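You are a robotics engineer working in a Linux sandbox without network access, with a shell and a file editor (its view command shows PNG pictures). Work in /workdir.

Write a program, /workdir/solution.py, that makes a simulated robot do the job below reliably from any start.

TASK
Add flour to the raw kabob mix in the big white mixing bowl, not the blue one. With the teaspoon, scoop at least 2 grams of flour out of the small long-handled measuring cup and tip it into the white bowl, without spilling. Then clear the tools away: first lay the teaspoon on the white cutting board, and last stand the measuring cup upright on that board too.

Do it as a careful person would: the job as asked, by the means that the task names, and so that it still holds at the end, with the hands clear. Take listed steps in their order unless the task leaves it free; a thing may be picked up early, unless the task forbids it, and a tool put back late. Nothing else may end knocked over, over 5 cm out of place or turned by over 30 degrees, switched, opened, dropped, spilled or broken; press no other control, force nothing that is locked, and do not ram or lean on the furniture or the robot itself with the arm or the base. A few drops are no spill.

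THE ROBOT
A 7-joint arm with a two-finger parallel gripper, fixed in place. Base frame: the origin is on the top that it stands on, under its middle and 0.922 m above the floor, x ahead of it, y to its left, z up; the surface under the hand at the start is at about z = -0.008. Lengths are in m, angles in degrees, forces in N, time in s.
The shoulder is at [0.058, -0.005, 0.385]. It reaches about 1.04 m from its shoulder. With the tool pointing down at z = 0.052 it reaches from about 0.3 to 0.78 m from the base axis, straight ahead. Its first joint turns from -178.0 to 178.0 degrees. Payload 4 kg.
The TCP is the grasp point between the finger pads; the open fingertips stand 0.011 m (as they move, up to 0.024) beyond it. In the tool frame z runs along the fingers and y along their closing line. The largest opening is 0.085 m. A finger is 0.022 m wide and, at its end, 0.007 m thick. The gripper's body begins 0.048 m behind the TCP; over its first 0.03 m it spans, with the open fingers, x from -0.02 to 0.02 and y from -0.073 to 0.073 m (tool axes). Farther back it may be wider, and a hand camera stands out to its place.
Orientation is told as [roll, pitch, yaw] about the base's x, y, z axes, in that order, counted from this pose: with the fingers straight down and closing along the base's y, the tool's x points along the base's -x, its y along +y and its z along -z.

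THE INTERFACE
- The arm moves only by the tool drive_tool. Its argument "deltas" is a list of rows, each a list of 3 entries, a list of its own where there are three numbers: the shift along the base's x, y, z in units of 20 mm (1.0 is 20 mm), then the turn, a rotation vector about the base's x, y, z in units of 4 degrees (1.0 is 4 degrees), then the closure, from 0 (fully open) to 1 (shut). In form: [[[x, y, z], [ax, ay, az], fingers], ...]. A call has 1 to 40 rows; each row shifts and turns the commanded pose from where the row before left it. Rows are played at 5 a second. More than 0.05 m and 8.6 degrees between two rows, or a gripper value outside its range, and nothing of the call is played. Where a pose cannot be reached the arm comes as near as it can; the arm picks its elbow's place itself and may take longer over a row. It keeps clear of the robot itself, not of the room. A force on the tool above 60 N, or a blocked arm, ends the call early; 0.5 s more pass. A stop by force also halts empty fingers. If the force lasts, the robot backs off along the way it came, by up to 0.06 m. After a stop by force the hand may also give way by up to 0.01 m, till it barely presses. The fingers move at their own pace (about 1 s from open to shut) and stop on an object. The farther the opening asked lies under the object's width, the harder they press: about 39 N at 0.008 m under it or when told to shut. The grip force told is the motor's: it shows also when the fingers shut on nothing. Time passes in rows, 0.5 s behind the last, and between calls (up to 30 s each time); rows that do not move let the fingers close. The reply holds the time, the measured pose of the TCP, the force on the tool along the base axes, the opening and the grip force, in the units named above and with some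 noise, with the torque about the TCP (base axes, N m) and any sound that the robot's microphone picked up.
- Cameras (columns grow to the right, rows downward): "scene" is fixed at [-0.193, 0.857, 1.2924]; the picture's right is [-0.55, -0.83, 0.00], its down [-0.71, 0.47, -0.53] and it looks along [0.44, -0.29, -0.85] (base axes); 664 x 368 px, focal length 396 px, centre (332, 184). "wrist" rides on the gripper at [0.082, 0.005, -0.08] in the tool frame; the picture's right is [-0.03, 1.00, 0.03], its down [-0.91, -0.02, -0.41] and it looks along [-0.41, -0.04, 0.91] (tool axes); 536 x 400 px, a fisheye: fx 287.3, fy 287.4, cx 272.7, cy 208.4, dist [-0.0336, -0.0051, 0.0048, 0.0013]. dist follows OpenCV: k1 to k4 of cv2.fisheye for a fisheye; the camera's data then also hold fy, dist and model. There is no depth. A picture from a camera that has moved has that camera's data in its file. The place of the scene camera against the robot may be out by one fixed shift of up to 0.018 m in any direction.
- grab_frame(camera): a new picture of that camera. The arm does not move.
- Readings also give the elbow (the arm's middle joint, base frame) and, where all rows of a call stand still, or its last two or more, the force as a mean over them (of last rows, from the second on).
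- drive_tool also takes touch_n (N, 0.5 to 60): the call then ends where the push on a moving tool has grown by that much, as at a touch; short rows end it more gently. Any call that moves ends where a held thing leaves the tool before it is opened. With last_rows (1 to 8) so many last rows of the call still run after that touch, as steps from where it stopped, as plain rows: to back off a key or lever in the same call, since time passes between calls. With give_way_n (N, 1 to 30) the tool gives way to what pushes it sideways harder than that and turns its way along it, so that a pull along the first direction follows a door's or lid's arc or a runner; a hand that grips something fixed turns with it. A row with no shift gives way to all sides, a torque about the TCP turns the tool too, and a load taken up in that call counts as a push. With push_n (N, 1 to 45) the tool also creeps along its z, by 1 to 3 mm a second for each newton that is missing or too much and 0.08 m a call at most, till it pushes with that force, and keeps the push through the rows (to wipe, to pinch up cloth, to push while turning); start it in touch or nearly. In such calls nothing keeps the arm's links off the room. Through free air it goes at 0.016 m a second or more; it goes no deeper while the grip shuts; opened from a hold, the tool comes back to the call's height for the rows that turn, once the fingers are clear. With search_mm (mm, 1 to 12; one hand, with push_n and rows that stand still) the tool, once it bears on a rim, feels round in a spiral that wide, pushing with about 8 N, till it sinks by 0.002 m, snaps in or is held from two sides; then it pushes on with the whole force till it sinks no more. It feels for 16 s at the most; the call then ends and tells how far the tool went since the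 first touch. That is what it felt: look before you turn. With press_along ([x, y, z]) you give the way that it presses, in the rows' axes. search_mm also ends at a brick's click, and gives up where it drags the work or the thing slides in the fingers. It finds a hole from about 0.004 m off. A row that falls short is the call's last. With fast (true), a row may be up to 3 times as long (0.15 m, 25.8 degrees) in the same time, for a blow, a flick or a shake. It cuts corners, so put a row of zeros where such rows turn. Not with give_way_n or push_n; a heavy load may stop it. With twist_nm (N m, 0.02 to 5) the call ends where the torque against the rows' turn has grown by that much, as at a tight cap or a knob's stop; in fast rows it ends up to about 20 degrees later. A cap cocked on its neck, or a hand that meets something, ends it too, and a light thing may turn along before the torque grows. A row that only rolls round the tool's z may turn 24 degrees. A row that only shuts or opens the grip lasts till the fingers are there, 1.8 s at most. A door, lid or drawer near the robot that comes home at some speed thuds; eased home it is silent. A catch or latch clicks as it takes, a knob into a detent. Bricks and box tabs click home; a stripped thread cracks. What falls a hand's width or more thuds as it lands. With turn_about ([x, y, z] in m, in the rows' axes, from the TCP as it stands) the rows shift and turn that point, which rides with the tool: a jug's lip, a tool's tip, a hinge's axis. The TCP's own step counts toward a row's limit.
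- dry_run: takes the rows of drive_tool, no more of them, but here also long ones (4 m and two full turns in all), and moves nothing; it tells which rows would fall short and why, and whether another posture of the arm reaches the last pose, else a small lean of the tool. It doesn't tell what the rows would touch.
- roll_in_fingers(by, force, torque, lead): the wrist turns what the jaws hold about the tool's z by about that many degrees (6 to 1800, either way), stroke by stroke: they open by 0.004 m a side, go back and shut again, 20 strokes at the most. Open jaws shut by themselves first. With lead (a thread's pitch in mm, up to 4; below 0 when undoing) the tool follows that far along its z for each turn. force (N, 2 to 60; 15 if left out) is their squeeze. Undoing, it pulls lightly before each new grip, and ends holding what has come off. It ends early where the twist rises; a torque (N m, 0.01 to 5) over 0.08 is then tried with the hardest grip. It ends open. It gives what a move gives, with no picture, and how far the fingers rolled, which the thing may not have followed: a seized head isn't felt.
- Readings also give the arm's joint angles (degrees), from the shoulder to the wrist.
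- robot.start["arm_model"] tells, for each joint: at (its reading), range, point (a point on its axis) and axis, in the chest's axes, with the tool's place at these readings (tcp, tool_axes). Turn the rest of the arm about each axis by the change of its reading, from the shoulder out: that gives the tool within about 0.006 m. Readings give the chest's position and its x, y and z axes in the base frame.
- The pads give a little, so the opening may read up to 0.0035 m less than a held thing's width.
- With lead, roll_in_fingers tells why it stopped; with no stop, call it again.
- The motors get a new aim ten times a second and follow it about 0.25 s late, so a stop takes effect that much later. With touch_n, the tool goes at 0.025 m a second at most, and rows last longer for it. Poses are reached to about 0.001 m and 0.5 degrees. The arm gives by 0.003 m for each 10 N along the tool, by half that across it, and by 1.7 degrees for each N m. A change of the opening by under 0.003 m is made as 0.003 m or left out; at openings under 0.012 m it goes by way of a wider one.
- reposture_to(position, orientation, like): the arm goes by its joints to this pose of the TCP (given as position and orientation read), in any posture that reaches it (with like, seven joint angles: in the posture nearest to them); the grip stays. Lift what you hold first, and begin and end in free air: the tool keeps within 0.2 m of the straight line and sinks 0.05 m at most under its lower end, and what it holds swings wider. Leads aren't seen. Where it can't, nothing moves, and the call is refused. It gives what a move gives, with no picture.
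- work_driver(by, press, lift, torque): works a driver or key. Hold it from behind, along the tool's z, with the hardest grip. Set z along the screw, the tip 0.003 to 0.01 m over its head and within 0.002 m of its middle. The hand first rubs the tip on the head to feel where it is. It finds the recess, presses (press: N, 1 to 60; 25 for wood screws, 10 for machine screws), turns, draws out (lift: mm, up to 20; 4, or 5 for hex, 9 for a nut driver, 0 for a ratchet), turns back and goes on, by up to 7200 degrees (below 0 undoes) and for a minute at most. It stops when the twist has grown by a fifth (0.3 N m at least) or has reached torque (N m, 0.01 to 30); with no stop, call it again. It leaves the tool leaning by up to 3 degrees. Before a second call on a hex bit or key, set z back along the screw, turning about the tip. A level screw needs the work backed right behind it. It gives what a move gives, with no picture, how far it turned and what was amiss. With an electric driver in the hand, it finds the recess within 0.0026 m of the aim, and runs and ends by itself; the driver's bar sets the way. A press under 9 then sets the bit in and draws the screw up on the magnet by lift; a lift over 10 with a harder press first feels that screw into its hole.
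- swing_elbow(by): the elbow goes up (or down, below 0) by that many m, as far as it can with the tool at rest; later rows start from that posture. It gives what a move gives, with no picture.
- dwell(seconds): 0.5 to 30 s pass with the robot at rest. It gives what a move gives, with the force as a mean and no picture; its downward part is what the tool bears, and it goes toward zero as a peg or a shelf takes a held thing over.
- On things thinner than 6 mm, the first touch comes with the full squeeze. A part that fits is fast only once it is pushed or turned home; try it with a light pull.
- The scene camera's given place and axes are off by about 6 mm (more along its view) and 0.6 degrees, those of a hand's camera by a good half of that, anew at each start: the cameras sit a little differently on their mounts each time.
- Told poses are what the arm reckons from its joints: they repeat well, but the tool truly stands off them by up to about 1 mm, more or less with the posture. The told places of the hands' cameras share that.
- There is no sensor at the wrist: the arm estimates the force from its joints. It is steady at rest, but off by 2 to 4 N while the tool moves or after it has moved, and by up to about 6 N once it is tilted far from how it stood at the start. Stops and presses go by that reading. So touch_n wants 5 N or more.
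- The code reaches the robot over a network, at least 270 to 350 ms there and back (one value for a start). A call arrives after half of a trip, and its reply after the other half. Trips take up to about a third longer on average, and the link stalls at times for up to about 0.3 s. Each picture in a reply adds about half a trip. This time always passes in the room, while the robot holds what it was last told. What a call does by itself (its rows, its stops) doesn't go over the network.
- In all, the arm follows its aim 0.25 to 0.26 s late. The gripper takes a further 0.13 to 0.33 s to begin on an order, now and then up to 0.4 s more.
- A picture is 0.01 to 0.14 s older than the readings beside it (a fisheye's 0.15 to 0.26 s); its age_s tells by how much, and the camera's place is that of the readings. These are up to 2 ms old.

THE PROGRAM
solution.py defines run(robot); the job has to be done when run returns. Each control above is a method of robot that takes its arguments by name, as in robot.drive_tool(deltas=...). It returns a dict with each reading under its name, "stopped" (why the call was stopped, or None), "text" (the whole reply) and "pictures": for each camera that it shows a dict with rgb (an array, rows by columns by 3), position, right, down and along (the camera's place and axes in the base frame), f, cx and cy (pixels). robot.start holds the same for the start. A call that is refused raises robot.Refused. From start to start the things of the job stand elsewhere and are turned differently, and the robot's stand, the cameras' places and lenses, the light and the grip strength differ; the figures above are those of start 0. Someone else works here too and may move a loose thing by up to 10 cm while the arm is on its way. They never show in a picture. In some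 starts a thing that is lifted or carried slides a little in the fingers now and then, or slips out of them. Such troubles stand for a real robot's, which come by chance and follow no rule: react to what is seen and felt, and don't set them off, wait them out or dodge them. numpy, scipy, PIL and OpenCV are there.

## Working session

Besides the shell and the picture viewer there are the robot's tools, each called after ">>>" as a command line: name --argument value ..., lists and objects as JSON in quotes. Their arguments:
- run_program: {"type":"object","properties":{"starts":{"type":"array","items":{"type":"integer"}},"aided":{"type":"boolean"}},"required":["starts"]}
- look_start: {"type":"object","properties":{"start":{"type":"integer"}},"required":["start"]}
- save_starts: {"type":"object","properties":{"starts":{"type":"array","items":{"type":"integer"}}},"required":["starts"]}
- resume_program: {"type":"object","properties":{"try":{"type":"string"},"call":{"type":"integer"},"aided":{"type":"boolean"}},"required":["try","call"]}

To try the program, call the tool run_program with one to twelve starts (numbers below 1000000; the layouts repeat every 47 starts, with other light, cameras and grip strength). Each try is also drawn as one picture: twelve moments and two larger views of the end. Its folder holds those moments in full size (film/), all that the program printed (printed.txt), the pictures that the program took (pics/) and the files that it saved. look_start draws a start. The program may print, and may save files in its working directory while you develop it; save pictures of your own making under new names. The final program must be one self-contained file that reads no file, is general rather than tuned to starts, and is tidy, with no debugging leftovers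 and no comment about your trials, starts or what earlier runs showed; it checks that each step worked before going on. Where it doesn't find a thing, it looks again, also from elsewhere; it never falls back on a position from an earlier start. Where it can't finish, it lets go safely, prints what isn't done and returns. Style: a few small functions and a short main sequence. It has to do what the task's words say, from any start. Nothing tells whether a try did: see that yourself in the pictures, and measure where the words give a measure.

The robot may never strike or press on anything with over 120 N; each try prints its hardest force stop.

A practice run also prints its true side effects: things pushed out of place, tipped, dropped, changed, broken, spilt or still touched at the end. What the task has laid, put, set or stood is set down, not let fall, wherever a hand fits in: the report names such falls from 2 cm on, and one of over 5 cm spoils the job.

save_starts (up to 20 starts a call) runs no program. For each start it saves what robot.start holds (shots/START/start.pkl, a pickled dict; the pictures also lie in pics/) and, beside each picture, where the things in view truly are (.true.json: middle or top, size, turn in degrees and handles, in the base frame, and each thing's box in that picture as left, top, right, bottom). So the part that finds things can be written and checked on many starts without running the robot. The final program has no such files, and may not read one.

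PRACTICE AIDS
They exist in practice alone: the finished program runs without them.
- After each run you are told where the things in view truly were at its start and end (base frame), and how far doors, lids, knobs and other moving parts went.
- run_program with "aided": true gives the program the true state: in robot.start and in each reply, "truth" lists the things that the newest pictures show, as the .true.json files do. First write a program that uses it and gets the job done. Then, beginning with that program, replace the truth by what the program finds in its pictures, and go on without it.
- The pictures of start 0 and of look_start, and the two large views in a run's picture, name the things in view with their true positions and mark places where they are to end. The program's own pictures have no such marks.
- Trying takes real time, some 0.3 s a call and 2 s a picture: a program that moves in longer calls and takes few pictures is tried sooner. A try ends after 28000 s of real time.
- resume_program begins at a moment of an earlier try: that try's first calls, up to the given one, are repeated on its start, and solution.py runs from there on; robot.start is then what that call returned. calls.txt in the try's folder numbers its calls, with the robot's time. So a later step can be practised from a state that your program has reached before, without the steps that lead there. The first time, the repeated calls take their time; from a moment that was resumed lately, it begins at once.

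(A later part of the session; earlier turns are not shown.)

```bash
cd /workdir; cat dev/p3.py
```

```text
# ---------------------------------------------------------------- motion

OPEN = 0.085
# Balls (x, y, z, radius) that enclose the hand and its camera.
HAND = np.array([[0, 0, 0.02, 0.025], [0, 0.04, 0.06, 0.03], [0, -0.04, 0.06, 0.03], [0, 0, 0.11, 0.045],
                 [0.08, 0, 0.09, 0.03], [0.02, 0, 0.17, 0.07], [0, 0, 0.24, 0.05], [0, 0, 0.31, 0.06]])
# Points on the knuckles of nearly shut fingers.
KNUCKLES = list(product((-0.011, 0.011), (-0.036, -0.02, 0.02, 0.036), [0.032]))


def strides(way):
    """The shifts and the turns from each frame of a way to the next."""
    turns = Rotation.from_matrix(way[1:, :3, :3] @ way[:-1, :3, :3].swapaxes(1, 2)).as_rotvec(degrees=True)
    return np.diff(way[:, :3, 3], axis=0), turns


def clearance(points, things):
    """How far the points are from the things' outlines and from the walls under them."""
    nearest = np.ones(points.shape[:-1])
    for top in (top for thing in things if thing.at is not None for top in thing.points()[::2]):
        nearest = np.minimum(nearest, norm(np.maximum(points - top, [-np.inf, -np.inf, 0]), axis=-1))
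    return nearest


class Arm:
    """Moves the hand within the arm's limits, clear of the furniture and of the things that stand about."""

    def __init__(self, robot):
        model = robot.start["arm_model"]
        joints = np.array([*model["point"][1::2], model["tcp"]])
        self.links = norm(np.diff(joints, axis=0), axis=1)
        self.shoulder = joints[0] + robot.start["chest position"]
        self.robot, self.reading, self.opening = robot, robot.start, OPEN
        self.aim, self.counter, self.obstacles = self.hand, None, []

    @property
    def hand(self):
        roll, pitch, yaw = self.reading["orientation"]
        return frame(*self.reading["position"], yaw + 180, -pitch, -roll)

    @property
    def gap(self):
        return self.reading["finger_gap"]

    @property
    def is_empty(self):
        return self.gap < 0.0012

    @property
    def height(self):
        return self.aim[2, 3] - self.counter[2, 3]

    @property
    def cruise(self):
        """The height at which the hand, and its load when it is shut, pass over all that stands on the counter."""
        return 0.21 if self.opening else 0.27

    @property
    def cramped(self):
        """Whether the elbow can reach the cupboards."""
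        return self.counter is not None and apply(inv(self.counter), [self.shoulder])[0, 1] + self.links[0] > 0

    def outward(self, places):
        return bearing(places[..., :3, 3] - self.shoulder)

    def distance(self, places):
        return norm(places[..., :2, 3] - self.shoulder[:2], axis=-1)

    def polar(self, hands, by_wrist=True):
        """Radius, swing and height of the wrist (or fingers) from the shoulder; the hand's twist, pitch and roll."""
        place = hands[..., :3, 3] + hands[..., :3, 2] * self.links[2] * by_wrist - self.shoulder
        twist = wrap(bearing(hands[..., 0]) - bearing(place))
        pitch, roll = -np.degrees(np.arcsin(hands[..., 2, 0])), bearing(hands[..., 2, 2:0:-1])
        return norm(place[..., :2], axis=-1), bearing(place), place[..., 2], twist, pitch, roll

    def between(self, first, last, count, by_wrist=True):
        """The way from one hand frame to another that leads the wrist (or the fingers) round the shoulder."""
        ends = zip(self.polar(first, by_wrist), self.polar(last, by_wrist))
        radius, swing, height, *angles = (np.linspace(*pair, count + 1, axis=-1) for pair in ends)
        return frame(*self.shoulder, swing) @ frame(radius, 0, height, *angles) @ frame(z=-self.links[2] * by_wrist)

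    def posture(self, hands):
        """The seven joint angles with the elbow up."""
        (upper, fore, _), (radius, swing, height, *_) = self.links, self.polar(hands)
        elbow = np.arccos(np.clip((radius ** 2 + height ** 2 - upper ** 2 - fore ** 2) / (2 * upper * fore), -1, 1))
        lift = np.degrees(np.arctan2(radius, height) - np.arctan2(fore * np.sin(elbow), upper + fore * np.cos(elbow)))
        rest = inv(frame(heading=swing, pitch=lift + np.degrees(elbow))) @ hands @ frame(pitch=180)
        roll = wrap(2 * bearing(rest[..., 2])) / 2
        rest = frame(heading=-roll) @ rest
        bend, twist = bearing(rest[..., [2, 0], 2]), bearing(rest[..., 1, [1, 0]])
        return np.array([swing, lift, 0 * swing, np.degrees(elbow), -roll, bend, -twist])

    def strain(self, ways):
        """By how many degrees each way (a row of hand frames) straightens or twists the wrist too far."""
        *_, bend, twist = self.posture(ways)
        return np.maximum(10 - bend.min(-1), 0) + np.maximum(abs(twist).max(-1) - 150, 0)

    def footing(self, points):
        """How far the points lie behind the counter's front edge, which turns a corner beside the board."""
        along, back, _ = np.moveaxis(apply(inv(self.counter), points), -1, 0)
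        return np.maximum(along - 0.34, back + 0.16)

    def room(self, hands):
        """The least margin that each hand frame leaves, with a degree of joint travel counted as some mm."""
        radius, swing, height, twist, _, _ = self.polar(hands)
        span, (_, lift, *_, bend, _) = np.hypot(radius, height), self.posture(hands)
        margins = [self.links[:2].sum() - 0.004 - span, span - 0.26,
                   (93 - abs(swing)) * 0.003, (114 - abs(bend)) * 0.003, (160 - abs(twist)) * 0.001]
        balls = apply(hands, HAND[:, :3])
        elbow = apply(frame(*self.shoulder, swing, lift), [self.links[0] * UP])
        balls = np.concatenate([balls, (balls[..., -1:, :] + elbow) / 2, elbow], -2)
        along, back, up = np.moveaxis(apply(inv(self.counter), balls), -1, 0)
        cupboards, sill = np.interp(up, [0.3, 0.44], [0.25, 0.11]) - back, 0.85 - along
        gaps = np.min([up, cupboards, sill, clearance(balls, self.obstacles)], 0) - [*HAND[:, 3], 0.06, 0.07]
        return np.min(margins + [gaps.min(-1)], 0)

    def crowding(self, hands):
        """A cost for each hand frame at which the knuckles come close to a thing."""
        return 50 * np.maximum(0.02 - clearance(apply(hands, KNUCKLES), self.obstacles).min(-1), 0)

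    def best(self, ways, cost, per_strain=0.0003):
        """The index of the way that is cheap, has room and strains the wrist little."""
        room = self.room(ways).min(1) if len(ways) else np.zeros(1)
        if room.max() <= 0:
            raise Trouble("the hand has no room")
        cost = np.ravel(cost) - np.minimum(room, 0.025) + per_strain * self.strain(ways)
        return np.argmin(np.where(room > 0, cost, np.inf))

    def drive(self, *hands, shift=0.03, turn=6, **touch):
        """Goes through the hand frames in strides of that size. Returns whether a touch that was asked for ended it."""
        way = [self.aim]
        for hand in hands:
            whole = 10 * norm(strides(self.between(way[-1], hand, 10)), axis=-1).max(1)
            way += list(self.between(way[-1], hand, int(max(whole / [shift, turn])) + 1)[1:])
        count = 5 if self.cramped and not touch else 40
        for first in range(0, len(way) - 1, count):
            if self.cramped and abs(self.reading["joint angles"][2]) > 12:
                with suppress(self.robot.Refused):
                    self.reading = self.robot.swing_elbow(by=0.2)
            part = np.array(way[first:first + count + 1])
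            rows = [[(move / 0.02).tolist(), (swivel / 4).tolist(), 1 - self.opening / OPEN]
                    for move, swivel in zip(*strides(part))]
            self.reading, self.aim = self.robot.drive_tool(deltas=rows, **touch), part[-1]
            stopped = self.reading["stopped"]
            if stopped or norm(self.hand[:3, 3] - self.aim[:3, 3]) > 0.006 or abs(self.hand - self.aim).max() > 0.06:
                self.aim = self.hand
                if touch and stopped and "force" in stopped:
                    return True
                raise Trouble(stopped or "the arm fell short")
        return False

    def aloft(self, hand):
        """The hand frame lifted to the cruising height, and drawn in as far as reach and cupboards need."""
        inward, = choices(np.arange(0, 0.25, 0.01))
        share, (x, y, _) = np.linspace(0.25, 1, 4), -unit(self.outward(hand))
        up = max(self.counter[2, 3] + self.cruise - hand[2, 3], 0)
        ways = frame(inward * x * share, inward * y * share, up * share) @ hand
        return ways[np.argmax(np.minimum(self.room(ways), 0.015).sum(1) - 0.05 * inward[:, 0]), -1]

    def rise(self):
        if self.height < self.cruise - 0.02:
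            self.drive(self.aloft(self.aim))

    def reposture(self, hand):
        """Goes by the joints to the hand frame, with the elbow up. Returns whether the robot found a way."""
        _, swing, _, twist, pitch, roll = map(float, self.polar(hand))
        try:
            self.reading = self.robot.reposture_to(position=hand[:3, 3].tolist(), like=self.posture(hand).tolist(),
                                                   orientation=[-roll, -pitch, wrap(swing + twist + 180)])
        except self.robot.Refused:
            return False
        self.aim = self.hand if self.reading["stopped"] else hand
        if self.reading["stopped"]:
            raise Trouble(self.reading["stopped"])
        return True

    def travel(self, hand):
        """Goes up, across at once or else in stages, and down to the hand frame."""
        self.rise()
        above = self.aloft(hand)
        if not self.reposture(above):
            for stage in self.between(self.aim, above, 4)[1:]:
                if not self.reposture(stage):
                    self.drive(stage)
        if not np.allclose(above, hand):
            self.drive(hand)

    def creep(self, *hands):
        """Goes slowly through hand frames where it is to touch nothing."""
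        if self.drive(*hands, shift=0.005, touch_n=8):
            raise Trouble("the hand met something")

    def lower(self, hand):
        """Goes down till it feels the surface. Returns how far over the hand frame that was."""
        for _ in range(3):
            if not self.drive(frame(z=-0.012) @ hand, shift=0.002, touch_n=7):
                raise Trouble("no surface was felt")
            if self.hand[2, 3] < hand[2, 3] + 0.004:
                break
        return self.hand[2, 3] - hand[2, 3]

    def grip(self, opening):
        self.opening = min(opening, OPEN)
        self.reading = self.robot.drive_tool(deltas=[[[0, 0, 0], [0, 0, 0], 1 - self.opening / OPEN]] * 2)

    def outline(self):
        """Corner points of the fingertips, of the links behind them and of the palm."""
        half = self.gap / 2
        tip = [(half, -0.025), (half + 0.01, -0.025), (half, 0.03), (half + 0.016, 0.03)]
        links = [(half + 0.004, 0.018), (half + 0.028, 0.018), (0.008, 0.075), (0.078, 0.06), (0.078, 0.09)]
        palm = list(product((0, 0.04), (0.06, 0.09)))
        return [apply(self.hand, [[x, side * y, z] for x in (-width, width) for y, z in corners])
                for side in (1, -1) for width, corners in ((0.013, tip), (0.02, links), (0.03, palm))]
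```

```bash
cd /workdir; sed -n 1,300p dev/p4.py
```

```text
# ---------------------------------------------------------------- the job

LEAST_GRAMS, ENOUGH_GRAMS, AMPLE_GRAMS = 2.0, 2.9, 3.5
ON_EDGE = 0.004  # The fingers shut farther than this on a spoon that has rolled onto its side.
ASLANT, BACK = 35, -0.025
BOARD_TOP = frame(z=0.011)
APPROACH = frame(z=np.array([0.06, 0]))
# Where the counter is looked at (board axes), from how far, and with what turn, lean and tilt of the camera.
SURVEY = [(0.05, -0.03, 0.42, -15, -10, 0), (0.36, -0.04, 0.33, 45, 0, 22), (0.42, -0.22, 0.33, 25, 15, -22),
          (0.50, -0.02, 0.33, -10, -25, 0), (0.45, -0.16, 0.33, -45, 0, 22), (0.75, -0.10, 0.42, -60, -10, -10)]
# The same for a thing that has left its place, counted from there.
SECOND_LOOK = [(0, 0.07, 0.34, 30, 0, 15), (0, 0, 0.34, 0, -25, 0), (0, -0.07, 0.34, -30, 0, -15)]
# The spoon's tip through the cup: mm ahead of the cup's axis, mm over its foot, and the spoon's pitch.
SCOOP = np.array([[-3, 62, 58], [-4, 25, 60], [-3, 4, 60], [10, 4, 49], [23, 4, 39], [26, 15, 30], [28, 30, 17],
                  [28, 48, 2], [20, 66, -5]])


class Thing:
    """A thing's outline, the headings and the blur at which to look for it, and how it was last seen to lie."""

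    def __init__(self, name, shape, headings, blur):
        self.name, self.shape, self.headings, self.blur = name, shape, headings, blur
        self.at, self.size, self.roll, self.contrast, self.lost = None, 1.0, 0.0, 1.0, True

    @property
    def pitch(self):
        return -np.degrees(np.arcsin(self.at[2, 0]))

    @property
    def leans(self):
        return abs(self.pitch) > 5

    def points(self):
        return apply(self.at, np.concatenate(self.shape) * self.size)

    def footprints(self, places):
        return apply(places, np.concatenate(self.shape)[::3] * [1, 1, 0])


def spoon_grips(lean, roll=0, heading=0):
    """Hand frames, in the spoon's axes, that pinch the handle with the fingertips' rear corners on the counter."""
    return frame(-0.009, 0, abs(roll) / 3000, heading, 0, roll) @ frame(-0.011, pitch=-lean) @ frame(0.011, 0, 0.0235)


class Job:
    def __init__(self, robot):
        self.robot, self.arm = robot, Arm(robot)
        self.spoon = Thing("teaspoon", SPOON, range(0, 360, 3), 0.75)
        self.cup = Thing("measuring cup", CUP, range(0, 360, 3), 1.0)
        self.bowl = Thing("white bowl", BOWL, [0], 2.5)
        self.arm.obstacles = [self.cup, self.bowl]
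        self.eye, = apply(inv(self.arm.hand), [robot.start["pictures"]["wrist"]["position"]])
        self.mount, self.board = np.eye(4), None
        self.held = self.hold = self.taken_from = None
        self.spoon_is_full = self.spoon_is_floury = False
        self.grams, self.furrows, self.blocked_grips = 0.0, [], []

    # Looking

    def snap(self, load_hidden=True):
        view = View(self.robot.grab_frame(camera="wrist")["pictures"]["wrist"], self.mount, self.arm.outline())
        if self.held:
            self.held.at = self.arm.hand @ inv(self.hold)
            if load_hidden:
                view.hide(self.held.points(), 0.006)
        return view

    def look_at(self, place, distance, turn, lean=0, tilt=0):
        """A view of the place, from as near to that side as the hand can get."""
        turns, leans, tilts = choices(range(-120, 121, 15), range(-30, 31, 5), range(-30, 31, 10))
        hands = (frame(*place[:3, 3], self.arm.outward(place), lean + leans, tilt + tilts)
                 @ frame(0, 0, distance, turn + turns, -12) @ frame(*-self.eye))
        with suppress(Trouble):
            self.arm.travel(hands[self.arm.best(hands, abs(turns) * 0.0002 + np.hypot(leans, tilts) * 0.001), 0])
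        return self.snap()

    def scan(self):
        return [self.look_at(self.arm.counter @ frame(x, y), *how) for x, y, *how in SURVEY]

    def survey(self):
        """Finds the board, learns the counter's height and the camera's mount, and looks for the things."""
        for swing in (0, 20, -40):
            if swing:
                self.arm.drive(frame(heading=swing) @ self.arm.aim)
            scene = View(self.robot.grab_frame(camera="scene")["pictures"]["scene"])
            views = [scene, self.snap()] if swing else [scene]
            board = find_board(views, (frame(), (-1.2, 1.2), (-1.2, 1.2)), range(0, 180, 2))
            if board is not None:
                break
        else:
            raise Trouble("the cutting board is not to be seen")
        self.arm.counter = board
        views = self.scan()
        self.mount, height = calibrate(views, grid(board, (0.24, 0.7), (-0.4, 0.15), 0.001))
        for view in views:
            view.camera = view.told @ self.mount
        closer = find_board(views[:1], (board @ frame(z=height) @ BOARD_TOP, (-0.4, 0.4), (-0.4, 0.4)), range(-10, 11))
        self.arm.counter = board @ frame(z=height) if closer is None else closer @ inv(BOARD_TOP)
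        for thing in (self.bowl, self.cup, self.spoon):
            self.spot(thing, views)

    def candidates(self, thing, views, within):
        """Likely frames on the counter. For a thing that has left its place: those near it, also on bare board."""
        zone = self.arm.counter, (0.22, 0.9 if thing is self.bowl else 0.75), (-0.42, 0.19)
        frames = search(views, thing.shape, zone, thing.headings, thing.blur)
        if thing.at is None:
            return frames[:6]
        groups = [frames]
        if self.board:
            zone = self.board.top, (-0.2, 0.2), (-0.16, 0.12)
            frames = search(views, thing.shape, zone, thing.headings, thing.blur)
            groups.append(frames[self.board.depth(self.board.bare, frames[:, :3, 3]) > 0.006])
        return [at for frames in groups for at in frames[norm(frames[:, :2, 3] - thing.at[:2, 3], axis=1) < within][:4]]

    def spoon_is_over_cup(self):
        spoon, cup = self.spoon.at, self.cup.at
        return spoon is not None and cup is not None and norm((inv(cup) @ spoon @ frame(0.05))[:2, 3]) < 0.06

    def doubt(self, thing, at):
        """What is taken off a score where the edge of the counter, the board or the bowl may pass for the thing."""
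        on_edge = self.arm.footing([at[:3, 3]])[0] < 0.01 or abs((inv(self.arm.counter) @ at)[0, 3] - 0.2) < 0.035
        on_bowl = thing is not self.bowl and self.bowl.at is not None and norm((at - self.bowl.at)[:2, 3]) < 0.13
        return 0.06 * (on_edge or on_bowl)

    def spot(self, thing, views, within=np.inf, least=0.16):
        """Whether the views show the thing anywhere, and a spoon that was lost over the cup also on its rim."""
        spread = np.array([0.002, 0.002, 0, 2 * (thing is not self.bowl), 0, 0, 0.012]) * max(thing.blur, 1)
        found = [fit(views, thing.shape, at, 1.0, spread, thing.blur) for at in self.candidates(thing, views, within)]
        if thing is self.spoon and self.spoon_is_over_cup():
            found += fits_on_rim(views, self.cup.at, bearing(thing.at[:, 0]), thing.size)
        found = [(score - self.doubt(thing, at), at, size) for score, at, size in found]
        for score, at, size in sorted(found, key=lambda result: -result[0]):
            if score > least and not (thing is self.bowl and is_blue(views, apply(at, np.concatenate(BOWL)))):
                thing.at, thing.size, thing.lost = at, size, False
                return True
        return False

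    def seek(self, thing):
        """Looks round the thing's last place, then all over. If it has not moved, it counts as hard to see."""
        thing.lost, last = True, thing.at
        if thing is self.spoon:
            thing.shape = SPOON
        if last is not None:
            place = frame(*last[:2, 3], self.arm.counter[2, 3], self.arm.outward(last))
            views = [self.look_at(place @ frame(x, y), *how) for x, y, *how in SECOND_LOOK]
            if self.spot(thing, views, within=0.15, least=0.2) and norm(thing.at[:3, 3] - last[:3, 3]) < 0.004:
                thing.contrast *= 0.7
        if thing.lost and not self.spot(thing, self.scan()):
            raise Trouble(f"the {thing.name} is not to be seen")
        if thing is self.spoon and not thing.leans:
            self.see_face()

    def see_face(self):
        """Looks at the spoon from both of its sides to tell whether it lies face up or face down."""
        spoon = self.spoon
        x, y, _ = unit(bearing(spoon.at[:, 1]) - self.arm.outward(spoon.at))
        views = [self.look_at(spoon.at, 0.28, 0, side * x, -side * y) for side in (30, -30)]
        up, down = (fit(views, shape, spoon.at, spoon.size, [0.004, 0.004, 0, 3, 0, 8, 0.01], 1)
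                    for shape in (SPOON, FACE_DOWN))
        spoon.shape = SPOON if up[0] > down[0] else FACE_DOWN

    def check(self, thing, view):
        """Whether the thing is seen about where it is thought to be. If so, its frame is made more exact."""
        if thing is self.bowl:
            shape, spread, least = BOWL, [0.01, 0.01, 0, 0, 0, 0, 0], 0.22
        elif thing is self.cup:
            halves = [np.concatenate(CUP[side::2]) for side in (0, 1)]
            shape, spread, least = halves, [0.004, 0.004, 0, 3, 0, 0, 0], 0.22
        elif thing.leans:
            shape, spread, least = HANDLE, [0.003, 0.003, 0, 2, 0, 0, 0], 0.11
        else:
            shape, spread, least = thing.shape, [0.003, 0.003, 0, 2, 0, 10, 0.015], 0.14
        score, at, size = fit([view], shape, thing.at, thing.size, spread, max(thing.blur, 1))
        if score < least * thing.contrast:
            return False
        thing.at = frame(*at[:3, 3], bearing(at[:, 0]), thing.pitch) @ frame(y=-0.008 * at[2, 1])
        thing.size, thing.roll = size, np.degrees(at[2, 1])
        return True

    def insist(self, thing):
        thing.lost = not self.check(thing, self.snap())
        if thing.lost:
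            raise Trouble(f"the {thing.name} is not where it was")

    def check_hold(self, view):
        """Whether the spoon is seen about where the fingers should hold it. If so, the hold is made more exact."""
        self.check_gap()
        spread = [0.007, 0.001, 0.0007, 1, 1.2, 2, 0]
        score, at, _ = fit([view], [np.concatenate(HEAD)], self.spoon.at, self.spoon.size, spread, 1)
        if score > 0.17:
            self.spoon.at, self.hold = at, inv(at) @ self.arm.hand
        return score > 0.17

    def see_board(self):
        """Maps the bare part of the board. The cup is put back first, since it would hide the board."""
        if self.held is self.cup:
            self.put_down(self.taken_from)
        top = self.arm.counter @ BOARD_TOP
        self.board = Board(top, [self.look_at(top @ frame(x, -0.07), 0.34, -15) for x in (-0.08, 0.1)])

    # Taking and putting down

    def check_gap(self):
        if self.arm.is_empty:
            raise Trouble("the fingers are empty")

    def reach_for(self, thing, grip):
        """Brings the open hand over the thing, looks again, and returns the hand frame for the grip."""
        self.arm.travel(APPROACH[0] @ thing.at @ grip)
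        self.insist(thing)
        return thing.at @ grip

    def lift(self, thing):
        """Shuts the fingers on the thing between them and lifts it."""
        self.arm.grip(0)
        if self.arm.is_empty:
            thing.at, thing.lost = None, True
            raise Trouble(f"the fingers shut on no {thing.name}")
        hold = inv(thing.at) @ self.arm.hand
        self.held, self.hold, self.taken_from = thing, hold @ frame(y=inv(hold)[1, 3]), thing.at
        self.arm.obstacles = [other for other in (self.cup, self.bowl) if other is not thing]
        self.arm.drive(APPROACH[0] @ self.arm.aim, shift=0.008)
        self.check_gap()

    def carry(self, hand):
        """Takes the load to the hand frame in a low arc over the counter or, if none is free, up and across."""
        arm, direct = self.arm, self.arm.between(self.arm.aim, hand, 16, by_wrist=False)
        out, up = choices(np.arange(0, 0.13, 0.02), np.arange(0, 0.13, 0.03))
        bulge, swing = np.sin(np.linspace(0, np.pi, 17)), np.radians(arm.outward(direct))
        ways = (frame(out * bulge * np.cos(swing), out * bulge * np.sin(swing), up * bulge) @ direct)[:, 1:]
        load = self.held.footprints(ways @ inv(self.hold))
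        passes = clearance(load, arm.obstacles).min((1, 2)) > 0.01
        free = passes & (arm.room(ways).min(1) > 0) & (arm.strain(ways) < 10)
        cost = np.ravel(up + 0.3 * out) - 3 * np.minimum(arm.footing(load.mean(2)).min(1), 0.04)
        if free.any():
            arm.drive(*ways[free][np.argmin(cost[free])], shift=0.025)
        else:
            arm.travel(hand)
        self.check_gap()

    def free_places(self, thing):
        """Frames for the thing on the counter beside the board, with costs that favour the near and roomy ones."""
        x, y, heading = choices(np.arange(0.27, 0.62, 0.03), np.arange(-0.3, 0.1, 0.03), range(0, 360, 15))
        places = self.arm.counter @ frame(x, y, 0, heading)
        points = thing.footprints(places[:, 0])
        others = clearance(points, [self.cup if thing is self.spoon else self.spoon]) - 0.015
        bowl, stand = norm(points - self.bowl.at[:3, 3], axis=-1) - 0.14, norm(points, axis=-1) - 0.24
        board = apply(inv(self.arm.counter), points)[..., 0] - 0.23
        clear = np.min([others, bowl, stand, board, self.arm.footing(points) / 3], (0, 2))
        cost = 0.03 * norm(places[:, 0, :3, 3] - thing.at[:3, 3], axis=1) - 2 * np.minimum(clear, 0.025)
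        return places[clear > 0], cost[clear > 0]

    def let_go(self):
        """Opens the fingers a little, draws them straight up if they are low, and opens them wide."""
        self.arm.grip(self.arm.gap + 0.014)
        self.held, self.arm.obstacles = None, [self.cup, self.bowl]
        self.spoon_is_full = self.spoon_is_floury = False
        self.arm.drive(frame(z=np.clip(0.11 - self.arm.height, 0, 0.06)) @ self.arm.aim, shift=0.012)
        self.arm.grip(OPEN)

    def put_down(self, place, on_board=False):
        """Sets the held thing down by feel, draws the fingers up and sees that it stays there."""
        thing, hand = self.held, place @ self.hold
        self.carry(APPROACH[0] @ hand)
        if on_board and not self.board.is_unchanged(self.snap()):
            self.board = None
            raise Trouble("the board is not as it was")
        self.arm.lower(hand)
        thing.at = place
        self.let_go()
        if not self.check(thing, self.snap()):
            self.seek(thing)
        if norm(thing.at[:3, 3] - place[:3, 3]) > 0.025:
            raise Trouble(f"the {thing.name} did not stay where it was put")

    def level_spoon(self, grip, grips):
        """If the spoon lies rolled, presses lightly on the flat end of its handle. Returns whether it did."""
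        presses = self.spoon.at @ frame(-0.04, 0, 0.004) @ grips[:, 0]
        change = abs(grips - grip).max((1, 2, 3)) + self.arm.crowding(presses) + (self.arm.room(presses) <= 0)
        rolled = abs(self.spoon.roll) > 6 and self.spoon.shape is SPOON
        if not rolled or change.min() > 0.5 or self.arm.footing(self.spoon.points()).min() < 0:
            return False
        above, press = APPROACH[0] @ self.spoon.at @ grip, presses[change.argmin()]
        self.arm.drive(above, shift=0.016)
        self.arm.grip(0.003)
        self.arm.drive(frame(z=0.014) @ press, shift=0.012)
        self.arm.lower(press)
        self.arm.opening = 0.05
        self.arm.drive(frame(z=0.03) @ press, above, shift=0.016)
        self.insist(self.spoon)
        return True

    def straddle_spoon(self, grip):
        """Lowers the half-open fingers round the handle and sees that it is still between them."""
        hand = self.spoon.at @ grip
        self.arm.grip(0.024)
        self.arm.drive(frame(z=0.018) @ hand, shift=0.012)
        blocked = self.arm.drive(hand, shift=0.005, touch_n=8) if self.spoon.leans else self.arm.lower(hand) > 0.005
        if blocked:
            self.blocked_grips.append(grip)
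```

```bash
cd /workdir; sed -n 300,560p dev/p4.py; cat dev/x_flip.py dev/x_res.py | head -120; cat dev/harness.py; cat dev/mkres.py dev/sm.sh
```

```text
            self.blocked_grips.append(grip)
            raise Trouble("the fingers came down on something")
        self.arm.drive(frame(z=0.0007) @ self.arm.aim)
        self.insist(self.spoon)

    def draw_spoon_in(self):
        """Hooks the fingertips behind the spoon, draws it nearer and looks where it has come to lie."""
        side, lean = choices((-90, 90), range(20, 56, 5))
        corners = frame([0.025, 0.025, -0.05], 0, [0.06, 0, 0], 0, -lean)
        ways = self.spoon.at @ frame(0.005, heading=side) @ corners @ frame(0.011, 0, 0.0235)
        above, behind, nearer = ways[self.arm.best(ways, 0.0005 * lean + self.arm.distance(ways[:, 2:]))]
        self.arm.grip(0.024)
        self.arm.travel(above)
        over_counter = frame(z=self.arm.lower(behind) + 0.002)
        self.spoon.lost = True
        self.arm.creep(over_counter @ behind, over_counter @ nearer)
        self.arm.drive(over_counter @ behind, above, shift=0.012)
        self.arm.grip(OPEN)
        self.seek(self.spoon)

    def take_spoon(self):
        """Takes the spoon from behind with a leaning hand or, where the arm cannot do that, in any way."""
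        lean, roll, heading = choices(range(4, 41, 4), (0, -4, 4, -10, 10), (0, 180))
        grips = frame(z=-0.007 * self.spoon.leans) @ spoon_grips(lean, roll, heading)
        awkward = (lean < 24) | (abs(roll) > 4) | (heading > 0)
        cost = 0.2 * awkward + 0.001 * abs(lean - np.where(awkward, 16, 32)) + 0.003 * abs(roll)
        if self.spoon.shape is FACE_DOWN:
            lean, roll, heading = choices((0, 8), (ASLANT, -ASLANT), (0, 180))
            grips, cost = np.r_[grips, frame(BACK) @ spoon_grips(lean, roll, heading)], np.r_[cost, 0.002 * lean - 0.3]
        for _ in range(3):
            room = self.arm.room(APPROACH @ self.spoon.at @ grips).min(1)
            if room.max() < 0.003 and self.arm.distance(self.spoon.at) > 0.76:
                self.draw_spoon_in()
        cost += sum(0.25 * (abs(grips - blocked).max((2, 3)) < 0.15) for blocked in self.blocked_grips)
        hands = self.spoon.at @ grips
        grip = grips[self.arm.best(APPROACH @ hands, cost + self.arm.crowding(hands)), 0]
        self.reach_for(self.spoon, grip)
        self.level_spoon(grip, grips)
        self.straddle_spoon(grip)
        if self.level_spoon(grip, grips):
            self.straddle_spoon(grip)
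        self.spoon_is_floury = self.spoon.leans
        self.lift(self.spoon)
        if self.spoon_is_floury:
            self.empty_spoon()

    def empty_spoon(self):
        """Tips back into the cup what a spoon that leaned on it has brought along."""
        self.spoon_is_floury = False
        turn, = choices(range(-120, 121, 15))
        heading = bearing(self.spoon.at[:, 0]) + np.linspace(0, 1, 12) * turn
        ways = frame(*self.cup.at[:3, 3] + 0.06 * UP, heading, np.linspace(self.spoon.pitch, 78, 12)) @ self.tip()
        self.arm.drive(*ways[self.arm.best(ways, abs(turn) * 0.0002)], shift=0.01, turn=4)

    def spoon_is_well_held(self):
        """Whether the fingers hold the handle from behind, at the right place and by its edges."""
        off = abs(self.hold @ inv(spoon_grips(32)) - np.eye(4))
        level = self.arm.gap > ON_EDGE and abs(self.spoon.roll) < 10 and self.spoon.shape is SPOON
        return level and (off[:3, 3] < [0.012, 0.005, 0.005]).all() and off.max() < 0.25

    def turn_spoon(self):
        """Lays the held spoon on a clear part of the counter, so that it lies face up and can be taken from behind."""
        on_edge = self.arm.gap < ON_EDGE
        if on_edge:
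            slant = np.degrees(self.hold[2, 1] * np.sign(self.hold[1, 1]))
            side = np.sign(self.spoon.roll - slant) * (-1 if self.spoon.shape is SPOON else 1)
            self.hold = frame(z=0.01, roll=30 * side - slant) @ frame(z=-0.01) @ self.hold
            self.spoon.roll, self.spoon.shape = 0, SPOON
        places, cost = self.free_places(self.spoon)
        ways = np.concatenate([APPROACH @ places @ self.hold, APPROACH @ places @ spoon_grips(32)], 1)
        self.put_down(places[self.arm.best(ways, cost + self.arm.crowding(ways[:, 1::2]).max(1)), 0])
        if on_edge:
            self.see_face()

    def plan_cup(self, grips, places, cost, on_board):
        """The grip and the place that cost little, keep the hand upright and leave room round the fingers."""
        place, grip = np.indices((len(places), len(grips))).reshape(2, -1)
        hands = places[place] @ grips[grip]
        cost = 0.05 * norm(hands[:, 0, :2, 2], axis=1) + cost[place]
        if on_board:
            fingers = apply(hands[:, 0], [[0, 0.042, -0.01], [0, -0.042, -0.01]])
            cost -= 2 * np.minimum(self.board.depth(self.board.open, fingers).min(1), 0.018)
        best = self.arm.best(hands if self.held else np.concatenate([self.cup.at @ grips[grip], hands], 1), cost)
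        return grips[grip[best], 0], places[place[best], 0]

    def move_cup(self, places, cost, on_board=False):
        """Takes the cup round its body and stands it in the best of the places."""
        if not self.held:
            side, heading, lean = choices((0, 180), (0, -22, 22, -45, 45), range(-24, 25, 6))
            grip, _ = self.plan_cup(frame(0, 0, 0.028, side + heading, lean), places, cost, on_board)
            hand = self.reach_for(self.cup, grip)
            self.arm.creep(frame(z=0.04) @ hand, hand)
            self.insist(self.cup)
            self.lift(self.cup)
        _, place = self.plan_cup(self.hold[None, None], places, cost, on_board)
        self.put_down(place, on_board)

    # Spooning

    def tip(self):
        """The hand's frame in the axes of the spoon's tip."""
        return frame(-0.07 * self.spoon.size, 0, -0.011) @ self.hold

    def scoop(self):
        """Draws the spoon through the flour and lifts it out level. Returns False if it is held too badly for that."""
        arm = self.arm
        turn, roll, swing = choices(range(-140, 141, 10), (0, 8, 16, 24), (0, 25))
        x, z, pitch = (np.interp(np.linspace(0, 8, 33), range(9), column) for column in SCOOP.T)
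        steep, side = np.clip(pitch / 35, 0, 1), np.sign(turn)
        tips = (frame(heading=arm.outward(self.cup.at) + turn - side * swing * (1 - steep))
                @ frame(x * self.cup.size / 1000, 0, z / 1000, 0, pitch)
                @ frame(z=-0.003, roll=-side * roll * steep) @ frame(z=0.003))
        dug_out = sum(np.maximum(50 - abs(turn - furrow), 0) for furrow in self.furrows)
        cost = roll * 0.0015 + swing * 0.0002 + dug_out * 0.0004
        best = arm.best(frame(*self.cup.at[:3, 3]) @ tips[:, ::4] @ self.tip(), cost, per_strain=0.001)
        arm.travel(frame(*self.cup.at[:3, 3]) @ tips[best, 0] @ self.tip())
        if not (self.check_hold(self.snap(load_hidden=False)) and self.spoon_is_well_held()):
            return False
        self.insist(self.cup)
        self.furrows.append(turn[best])
        hands = frame(*self.cup.at[:3, 3]) @ tips[best] @ self.tip()
        arm.creep(*hands[:5])
        arm.drive(*hands[5:], shift=0.005, turn=2.5)
        return True

    def way_to_pour(self):
        """Hand frames that carry the level spoon over the bowl, and those that then tip it."""
        arm, out = self.arm, self.arm.outward(self.bowl.at)
        turn, roll, swing, short = choices(range(-140, 141, 20), range(-60, 61, 30), range(-80, 81, 40),
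                                           (0, 0.03, -0.03))
        share = np.linspace(0, 1, 9)
        height = np.interp(share, [0, 0.25, 0.6, 1], [0.165, 0.15, 0.105, 0.095])
        tips = frame(-short, 0, height, turn + swing * share, share * (83 - roll ** 2 / 225) - 5, roll * share)
        pour = frame(*self.bowl.at[:3, 3], out) @ tips @ self.tip()
        raised = frame(z=pour[0, 0, 2, 3] - arm.aim[2, 3]) @ arm.aim
        carry = arm.between(raised, pour[:, 0], 6)[:, 1:]
        twist = arm.polar(pour[:, :1])[3] - arm.polar(raised)[3]
        cost = abs(roll) * 0.0002 + (abs(swing) + abs(twist)) * 0.0001 + abs(short) * 0.3
        pour = pour[arm.best(np.concatenate([carry, pour], 1), cost, per_strain=0.001)]
        return [raised, pour[0]], pour

    def pour(self):
        """Carries the flour to the bowl, tips it in and counts what has left the spoon there."""
        carry, pour = self.way_to_pour()
        self.arm.drive(*carry, shift=0.014, turn=4)
        view, aimed_at = self.snap(load_hidden=False), self.bowl.at
        self.check_hold(view)
        if not self.check(self.bowl, view):
            self.arm.drive(self.arm.aloft(self.arm.aim), shift=0.014)
            self.spot(self.bowl, [view, self.snap()])
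            raise Trouble("the white bowl is not where it was")
        if norm(self.bowl.at[:3, 3] - aimed_at[:3, 3]) < 0.012:
            full = self.heap_colours(view)
            self.arm.drive(*pour[1:], shift=0.012, turn=5)
            self.arm.drive(*[frame(z=0.015) @ pour[-1], pour[-1]] * 3, *pour[::-1])
            self.check_gap()
            self.grams += weigh(full, self.heap_colours(self.snap()))
            self.spoon_is_full = False

    def heap_colours(self, view):
        return view.colours(grid(self.spoon.at @ frame(z=0.016), (0.015, 0.08), (-0.018, 0.018), 0.0005))[0]

    # The steps

    def make_room(self):
        """Stands the cup elsewhere if it is too near the arm, or too far from it, to scoop from."""
        if self.held or not 0.35 < self.arm.distance(self.cup.at) < 0.8:
            places, cost = self.free_places(self.cup)
            distance = self.arm.distance(places[:, 0])
            handy = (0.375 < distance) & (distance < 0.7)
            self.move_cup(places[handy], cost[handy])

    def add_flour(self):
        for _ in range(16):
            if not self.held:
                self.take_spoon()
            elif self.spoon_is_full:
                self.pour()
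            elif self.grams >= (AMPLE_GRAMS if self.spoon_is_well_held() else ENOUGH_GRAMS):
                break
            elif self.spoon_is_well_held() and self.scoop():
                self.spoon_is_full = True
            else:
                self.turn_spoon()
        if self.grams < LEAST_GRAMS or self.spoon_is_full:
            raise Trouble("the spoon brings up too little")

    def lay_spoon(self):
        """Lays the spoon on bare board, toward the far end, which leaves the near end to the cup."""
        if not self.held:
            self.take_spoon()
        x, y, heading = choices(np.arange(-0.18, 0.14, 0.01), np.arange(-0.14, 0, 0.01), range(0, 360, 10))
        places = self.board.top @ frame(x, y, 0, heading)
        with_fingers = np.r_[np.concatenate(SPOON)[::4], [[-0.015, 0.02, 0], [-0.015, -0.02, 0]]]
        clear = self.board.depth(self.board.bare, apply(places[:, 0], with_fingers)).min(1)
        cost = 0.1 * x[:, 0] - 3 * np.minimum(clear, 0.022)
        places, cost = places[clear > 0], cost[clear > 0]
        self.put_down(places[self.arm.best(APPROACH @ places @ self.hold, cost), 0], on_board=True)
        self.board = None

    def stand_cup(self):
        x, y, heading = choices(np.arange(-0.14, 0.14, 0.02), np.arange(-0.14, -0.06, 0.006), range(0, 360, 15))
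        places = self.board.top @ frame(x, y, 0, heading)
        foot_and_handle = apply(places[:, 0], [[0, 0, 0], [0.06, 0, 0], [0.095, 0, 0]])
        clear = (self.board.depth(self.board.bare, foot_and_handle) - [0.03, 0.005, 0]).min(1)
        self.move_cup(places[clear > 0], -3 * np.minimum(clear[clear > 0], 0.018), on_board=True)

    def get_ready(self, things):
        """Frees the hand unless it holds something, and looks for those of the things whose place is not known."""
        if self.held:
            self.arm.grip(0)
            self.held.at, self.held.lost = self.arm.hand @ inv(self.hold), self.arm.is_empty
        if not self.held or self.held.lost:
            self.let_go()
        if self.spoon_is_floury:
            self.empty_spoon()
        for thing in things:
            if thing.lost:
                self.seek(thing)
        if not self.board:
            self.see_board()

    def attempt(self, step, *things):
        """Does a step that needs the things, anew after each trouble. Returns whether it worked in the end."""
        for _ in range(14):
            try:
                if things:
                    self.get_ready(things)
                step()
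                return True
            except (Trouble, self.robot.Refused) as trouble:
                print("Trouble:", trouble)
        self.withdraw()
        return False

    def withdraw(self):
        """Puts back what is still held, or else sets it down right below, and lifts the hand clear."""
        with suppress(Trouble):
            if self.held:
                self.put_down(self.taken_from)
        with suppress(Trouble):
            if self.held and self.arm.drive(frame(z=-self.arm.height) @ self.arm.aim, shift=0.005, touch_n=7):
                self.let_go()
            if self.arm.counter is not None:
                self.arm.rise()


def run(robot):
    job = Job(robot)
    if not job.attempt(job.survey):
        print("Not done: the whole job")
        return
    job.attempt(job.make_room, job.bowl, job.cup, job.spoon)
    if not job.attempt(job.add_flour, job.bowl, job.cup, job.spoon):
        print("Not done: adding the flour")
    if not job.attempt(job.lay_spoon, job.spoon):
        print("Not done: laying the teaspoon on the board")
    if not job.attempt(job.stand_cup, job.cup):
        print("Not done: standing the cup on the board")
    job.withdraw()
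def _run(robot):
    job = Job(robot); job.survey(); arm = job.arm
    def show(t): job.snap(); print('STATE', t, _T['teaspoon'].get('tilt'), _T['teaspoon']['foot_top_z'], arm.gap, arm.reading['gripper_force'])
    job.see_face()
    for k in range(5):
        try:
            if job.spoon.lost: job.seek(job.spoon)
            job.take_spoon(); show('taken')
            if job.spoon_is_well_held(): break
            job.turn_spoon(); show('laid')
        except Trouble as e:
            print('Trouble', e); job.spoon.lost = True; job.let_go()

def _survey(j):
    j.mount, j.arm.counter, j.hold = np.array([[0.999999984538067, -0.0001478482374873157, -9.520905805407372e-05, 0.0010380870839761828], [0.00014839313909415996, 0.9999834641231246, 0.0057488659570600455, -0.0028947835013213483], [9.435752398951014e-05, -0.005748879996542459, 0.9999834706011111, -0.0034839592031940783], [0.0, 0.0, 0.0, 1.0]]), np.array([[0.7193398003386513, 0.6946583704589973, 0.0, 0.24276381330665167], [-0.6946583704589973, 0.7193398003386513, 0.0, 0.7107410253942531], [0.0, 0.0, 1.0, -0.0016145409084781515], [0.0, 0.0, 0.0, 1.0]]), np.array([[-0.961259339340098, 0.0007710471109925963, 0.2756444957146642, -0.0010646310678590761], [-0.002128522880268148, -0.9999870364529401, -0.004625615247146396, -0.00013677369382569728], [0.2756373558169992, -0.005033131472462066, 0.961248519200833, 0.027011223686122344], [0.0, 0.0, 0.0, 1.0]])
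    j.spoon.at, j.spoon.size, j.spoon.lost = np.array([[-0.9844826270058891, 0.1754820706613183, 0.0, 0.4488588083595416], [-0.1754820706613183, -0.9844826270058891, 0.0, 0.4564833075614904], [0.0, 0.0, 1.0, -0.0016145409084781515], [0.0, 0.0, 0.0, 1.0]]), 0.9864748496092796, False
    j.cup.at, j.cup.size, j.cup.lost = np.array([[-0.6915341604384863, 0.722343758155795, 0.0, 0.5825320323750018], [-0.722343758155795, -0.6915341604384863, 0.0, 0.37308540383667926], [0.0, 0.0, 0.9999999999999998, -0.0016145409084781515], [0.0, 0.0, 0.0, 1.0]]), 0.989656157160251, False
    j.bowl.at, j.bowl.size, j.bowl.lost = np.array([[0.7193398003386513, 0.6946583704589971, 0.0, 0.7097852563925588], [-0.6946583704589971, 0.7193398003386513, 0.0, 0.14499033616649762], [0.0, 0.0, 1.0, -0.0016145409084781515], [0.0, 0.0, 0.0, 1.0]]), 0.9822949560294303, False
Job.survey = _survey
_init = _Robot.__init__
def _init2(s, r):
    _init(s, r); s.start = {**r.drive_tool(deltas=[[[0,0,0],[0,0,0],0]]), "pictures": r.grab_frame(camera="wrist")["pictures"], "arm_model": {'at': [36.86, 28.4, -5.99, 80.21, 3.03, 71.53, 136.87], 'range': [[-175.0, 175.0], [-126.0, 126.0], [-175.0, 175.0], [2.0, 145.0], [-175.0, 175.0], [-117.0, 117.0], [-175.0, 175.0]], 'point': [[0.06, 0.0, -0.1283], [0.0632, -0.0043, 0.0], [0.1471, 0.0506, 0.1851], [0.2229, 0.1154, 0.3705], [0.363, 0.2551, 0.3048], [0.4363, 0.3239, 0.2713], [0.4363, 0.324, 0.1038]], 'axis': [[0.0, 0.0, 1.0], [-0.5999, 0.8001, 0.0], [-0.3805, -0.2853, -0.8797], [-0.67, 0.7407, 0.0496], [-0.6928, -0.6479, 0.3165], [-0.6832, 0.7303, -0.0005], [-0.0005, 0.0002, 1.0]], 'slides': [False, False, False, False, False, False, False], 'tcp': [0.4363, 0.324, -0.0382], 'tool_axes': [[-1.0, 0.0007, -0.0005], [0.0007, 1.0, -0.0002], [0.0005, -0.0002, -1.0]]}}
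_Robot.__init__ = _init2


# ---- development harness
import builtins, pickle, time, traceback, sys
np.set_printoptions(precision=3, suppress=True, linewidth=200)
_f = open('dbg.txt', 'w'); _log = []; _T = {}; _J = []; _last = []
_N = {'teaspoon': 'teaspoon', 'measuring cup': 'measuring cup of flour', 'white bowl': 'mixing bowl'}
def print(*a): builtins.print(*a, file=_f, flush=True)
def _true(thing):
    t = _T.get(_N[thing.name])
    if t is None: return None, 1
    s = t['size'][0] / (.252 if 'bowl' in thing.name else .14)
    return frame(*t['centre'][:2], t['centre'][2] - t['size'][2] / 2, t['yaw']) @ frame(-.0345 * s * ('cup' in thing.name)), s
def _err(thing):
    F, s = _true(thing)
    if thing.at is None: return None
    if F is None: return (inv(_J[0].arm.counter) @ thing.at)[:2, 3], round(float(thing.size), 3)
    e = inv(F) @ thing.at
    return (e[:3, 3] * 1000).round(1).tolist(), round(float(bearing(e[:, 0])), 1), round(float(thing.size - s), 3)
def _wrap(owner, name, after):
    f = getattr(owner, name) if owner else globals()[name]
    def g(*a, **k):
        r = f(*a, **k); q = after(r, *a, **k)
        return r if q is None else q
    setattr(owner, name, g) if owner else globals().__setitem__(name, g)
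def _stack(): return [s.name for s in traceback.extract_stack() if hasattr(Job, s.name) and s.name != 'snap']
def _snap(v, j, **k):
    _J[:] = [j]; st = _stack()
    _log.append(dict(tag='/'.join(st[-3:]), stack=st, pic=v.picture, hand=j.arm.hand, gap=j.arm.gap, truth=dict(_T), mount=j.mount, counter=j.arm.counter, clear=np.packbits(v.clear > 0),
                     held=j.held and j.held.name, hold=j.hold, est={t.name: (t.at, t.size) for t in (j.spoon, j.cup, j.bowl)}))
    print('#%d' % (len(_log) - 1), _log[-1]['tag'], j.arm.reading['time_s'], np.round(j.arm.reading['joint angles']).astype(int), j.arm.gap, j.arm.reading['gripper_force'])
def _seen(what):
    def after(r, j, thing, *a, **k):
        print('   ', what, thing.name, bool(r), np.round(sorted(_last)[::-1][:3], 2), _err(thing), round(float(thing.roll))); _last.clear()
        F, s = _true(thing)
        if OVERRIDE and F is not None and (not r or norm((inv(F) @ thing.at)[:2, 3]) > 0.008):
            far = thing.at is None or norm((inv(F) @ thing.at)[:2, 3]) > 0.012
            if what == 'check' and far:
                if r: print('    !!! FALSE YES')
                return False
            print('    !!! OVERRIDE'); thing.at, thing.size, thing.lost = F, s, False
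            return True
    return after
def _hold(r, j, v):
    t = _T.get('teaspoon'); off = j.hold @ inv(spoon_grips(32))
    print('    hold', np.round(_last, 2), (off[:3, 3] * 1000).round(1), Rotation.from_matrix(off[:3, :3]).as_euler('ZYX', degrees=True).round(1),
          t and ((apply(inv(j.spoon.at), [t['centre']])[0] - [0, 0, .007]) * 1000).round(1), t and round(t['tilt'] - np.degrees(np.arccos(j.spoon.at[2, 2])), 1)); _last.clear()
_wrap(Job, 'snap', _snap); _wrap(Job, 'spot', _seen('spot')); _wrap(Job, 'check', _seen('check')); _wrap(Job, 'check_hold', _hold)
_wrap(None, 'fit', lambda r, *a, **k: _last.append(float(r[0])))
_wrap(None, 'calibrate', lambda r, *a: print('    calib', (r[0][:3, 3] * 1000).round(1), round(r[1], 4), _T and _T['cutting board']['foot_top_z'][0]))
_wrap(None, 'weigh', lambda r, *a: print('    weigh', round(float(r), 2)))
_wrap(Board, 'is_unchanged', lambda r, b, v: print('    unchanged', round((plain(v, b.points)[1] & b.bare).sum() / max(1, (plain(v, b.points)[0] & b.bare).sum()), 2), b.bare.sum()))
_wrap(Arm, 'lower', lambda r, *a: print('    lower', round(r * 1000, 1)))
_wrap(Arm, 'best', lambda r, a, ways, *b, **k: None if _stack()[-1] == 'look_at' else print('    best', _stack()[-1], 'room', int(a.room(ways[r]).min() * 1000), a.posture(ways[r])[4:, [0, -1]].T.round().tolist()))
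_wrap(Job, 'survey', lambda r, j: print('    board', _T and ((apply(inv(j.arm.counter), [_T['cutting board']['centre']])[0] * 1000).round(), round(float(bearing(j.arm.counter[:, 0])) - _T['cutting board']['yaw'], 1))))
class _Robot:
    def __init__(s, r): s.r = r; s.start = r.start; s.Refused = r.Refused; s.note(r.start)
    def note(s, r): _T.update({t['name']: t for t in r.get('truth') or [] if t['name'] in (*_N.values(), 'cutting board')})
    def __getattr__(s, n):
        def g(**k):
            try: r = getattr(s.r, n)(**k)
            except s.Refused as e: print('    REFUSED', n, e); raise
            s.note(r)
            if r.get('stopped') and 'as was asked' not in r['stopped']: print('    STOPPED', n, r['stopped'], r.get('joint angles'))
            for l in r['text'].split('\n'):
                if 'reach' in l or 'sound' in l or 'hear' in l: print('    TEXT', n, l[:200], r.get('joint angles'))
            return r
        return g
_run = run
def run(robot):
    try: _run(_Robot(robot))
    except Exception: print(traceback.format_exc()); builtins.print('EXCEPTION')
    finally:
        pickle.dump(_log, open('log.pkl', 'wb')); print('END', _J and _J[0].arm.reading['time_s'], _J and _J[0].grams)
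def _face(r, j): print('    face', np.round(_last[-2:], 2), 'up' if j.spoon.shape is SPOON else 'DOWN', _T and _T['teaspoon'].get('tilt')); _last.clear()
_wrap(Job, 'see_face', _face)
"""mkres.py RUN INDEX [python lines]: writes x_res.py, which restores the job's state of that logged picture."""
from off import *
l=load(sys.argv[1])[int(sys.argv[2])]
A=lambda x:'None' if x is None else 'np.array(%r)'%np.array(x).tolist()
s='''
def _survey(j):
    j.mount, j.arm.counter, j.hold = %s, %s, %s
'''%(A(l['mount']),A(l['counter']),A(l['hold']))
for k,n in (('spoon','teaspoon'),('cup','measuring cup'),('bowl','white bowl')):
    s+='    j.%s.at, j.%s.size, j.%s.lost = %s, %r, False\n'%(k,k,k,A(l['est'][n][0]),float(l['est'][n][1]))
    if l['held']==n: s+='    j.held, j.taken_from, j.arm.opening = j.%s, None, 0\n'%k
for t in sys.argv[3:]: s+='    '+t+'\n'
s+='Job.survey = _survey\n'
s+='_init = _Robot.__init__\ndef _init2(s, r):\n    _init(s, r); s.start = {**r.drive_tool(deltas=[[[0,0,0],[0,0,0],%d]]), "pictures": r.grab_frame(camera="wrist")["pictures"], "arm_model": %r}\n_Robot.__init__ = _init2\n'%(bool(l['held']),Fake(int(sys.argv[1].split('start')[1])%47).start['arm_model'])
open('x_res.py','w').write(s)
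#!/bin/bash
# short summary of dbg logs
for d in /workdir/runs/$1; do echo "== $(basename $d) $(grep -e END $d/dbg.txt | cut -c1-16) w:$(grep weigh $d/dbg.txt | awk '{printf " %s",$2}') low:$(grep lower $d/dbg.txt | awk '{printf " %s",$2}') unch:$(grep unchanged $d/dbg.txt | awk '{printf " %s",$2}') z:$(grep calib $d/dbg.txt | sed 's/.*\]//')"; awk '/^#/{h=$1" "$2} /Trouble|Not done|STOPPED|REFUSED|TEXT|!!!|Error|False|File/{print "  ",h,substr($0,1,170)}' $d/dbg.txt | grep -v -e swing_elbow -e "REFUSED reposture" -e "Trouble: stopped" | uniq -c | cut -c6-150; done
```

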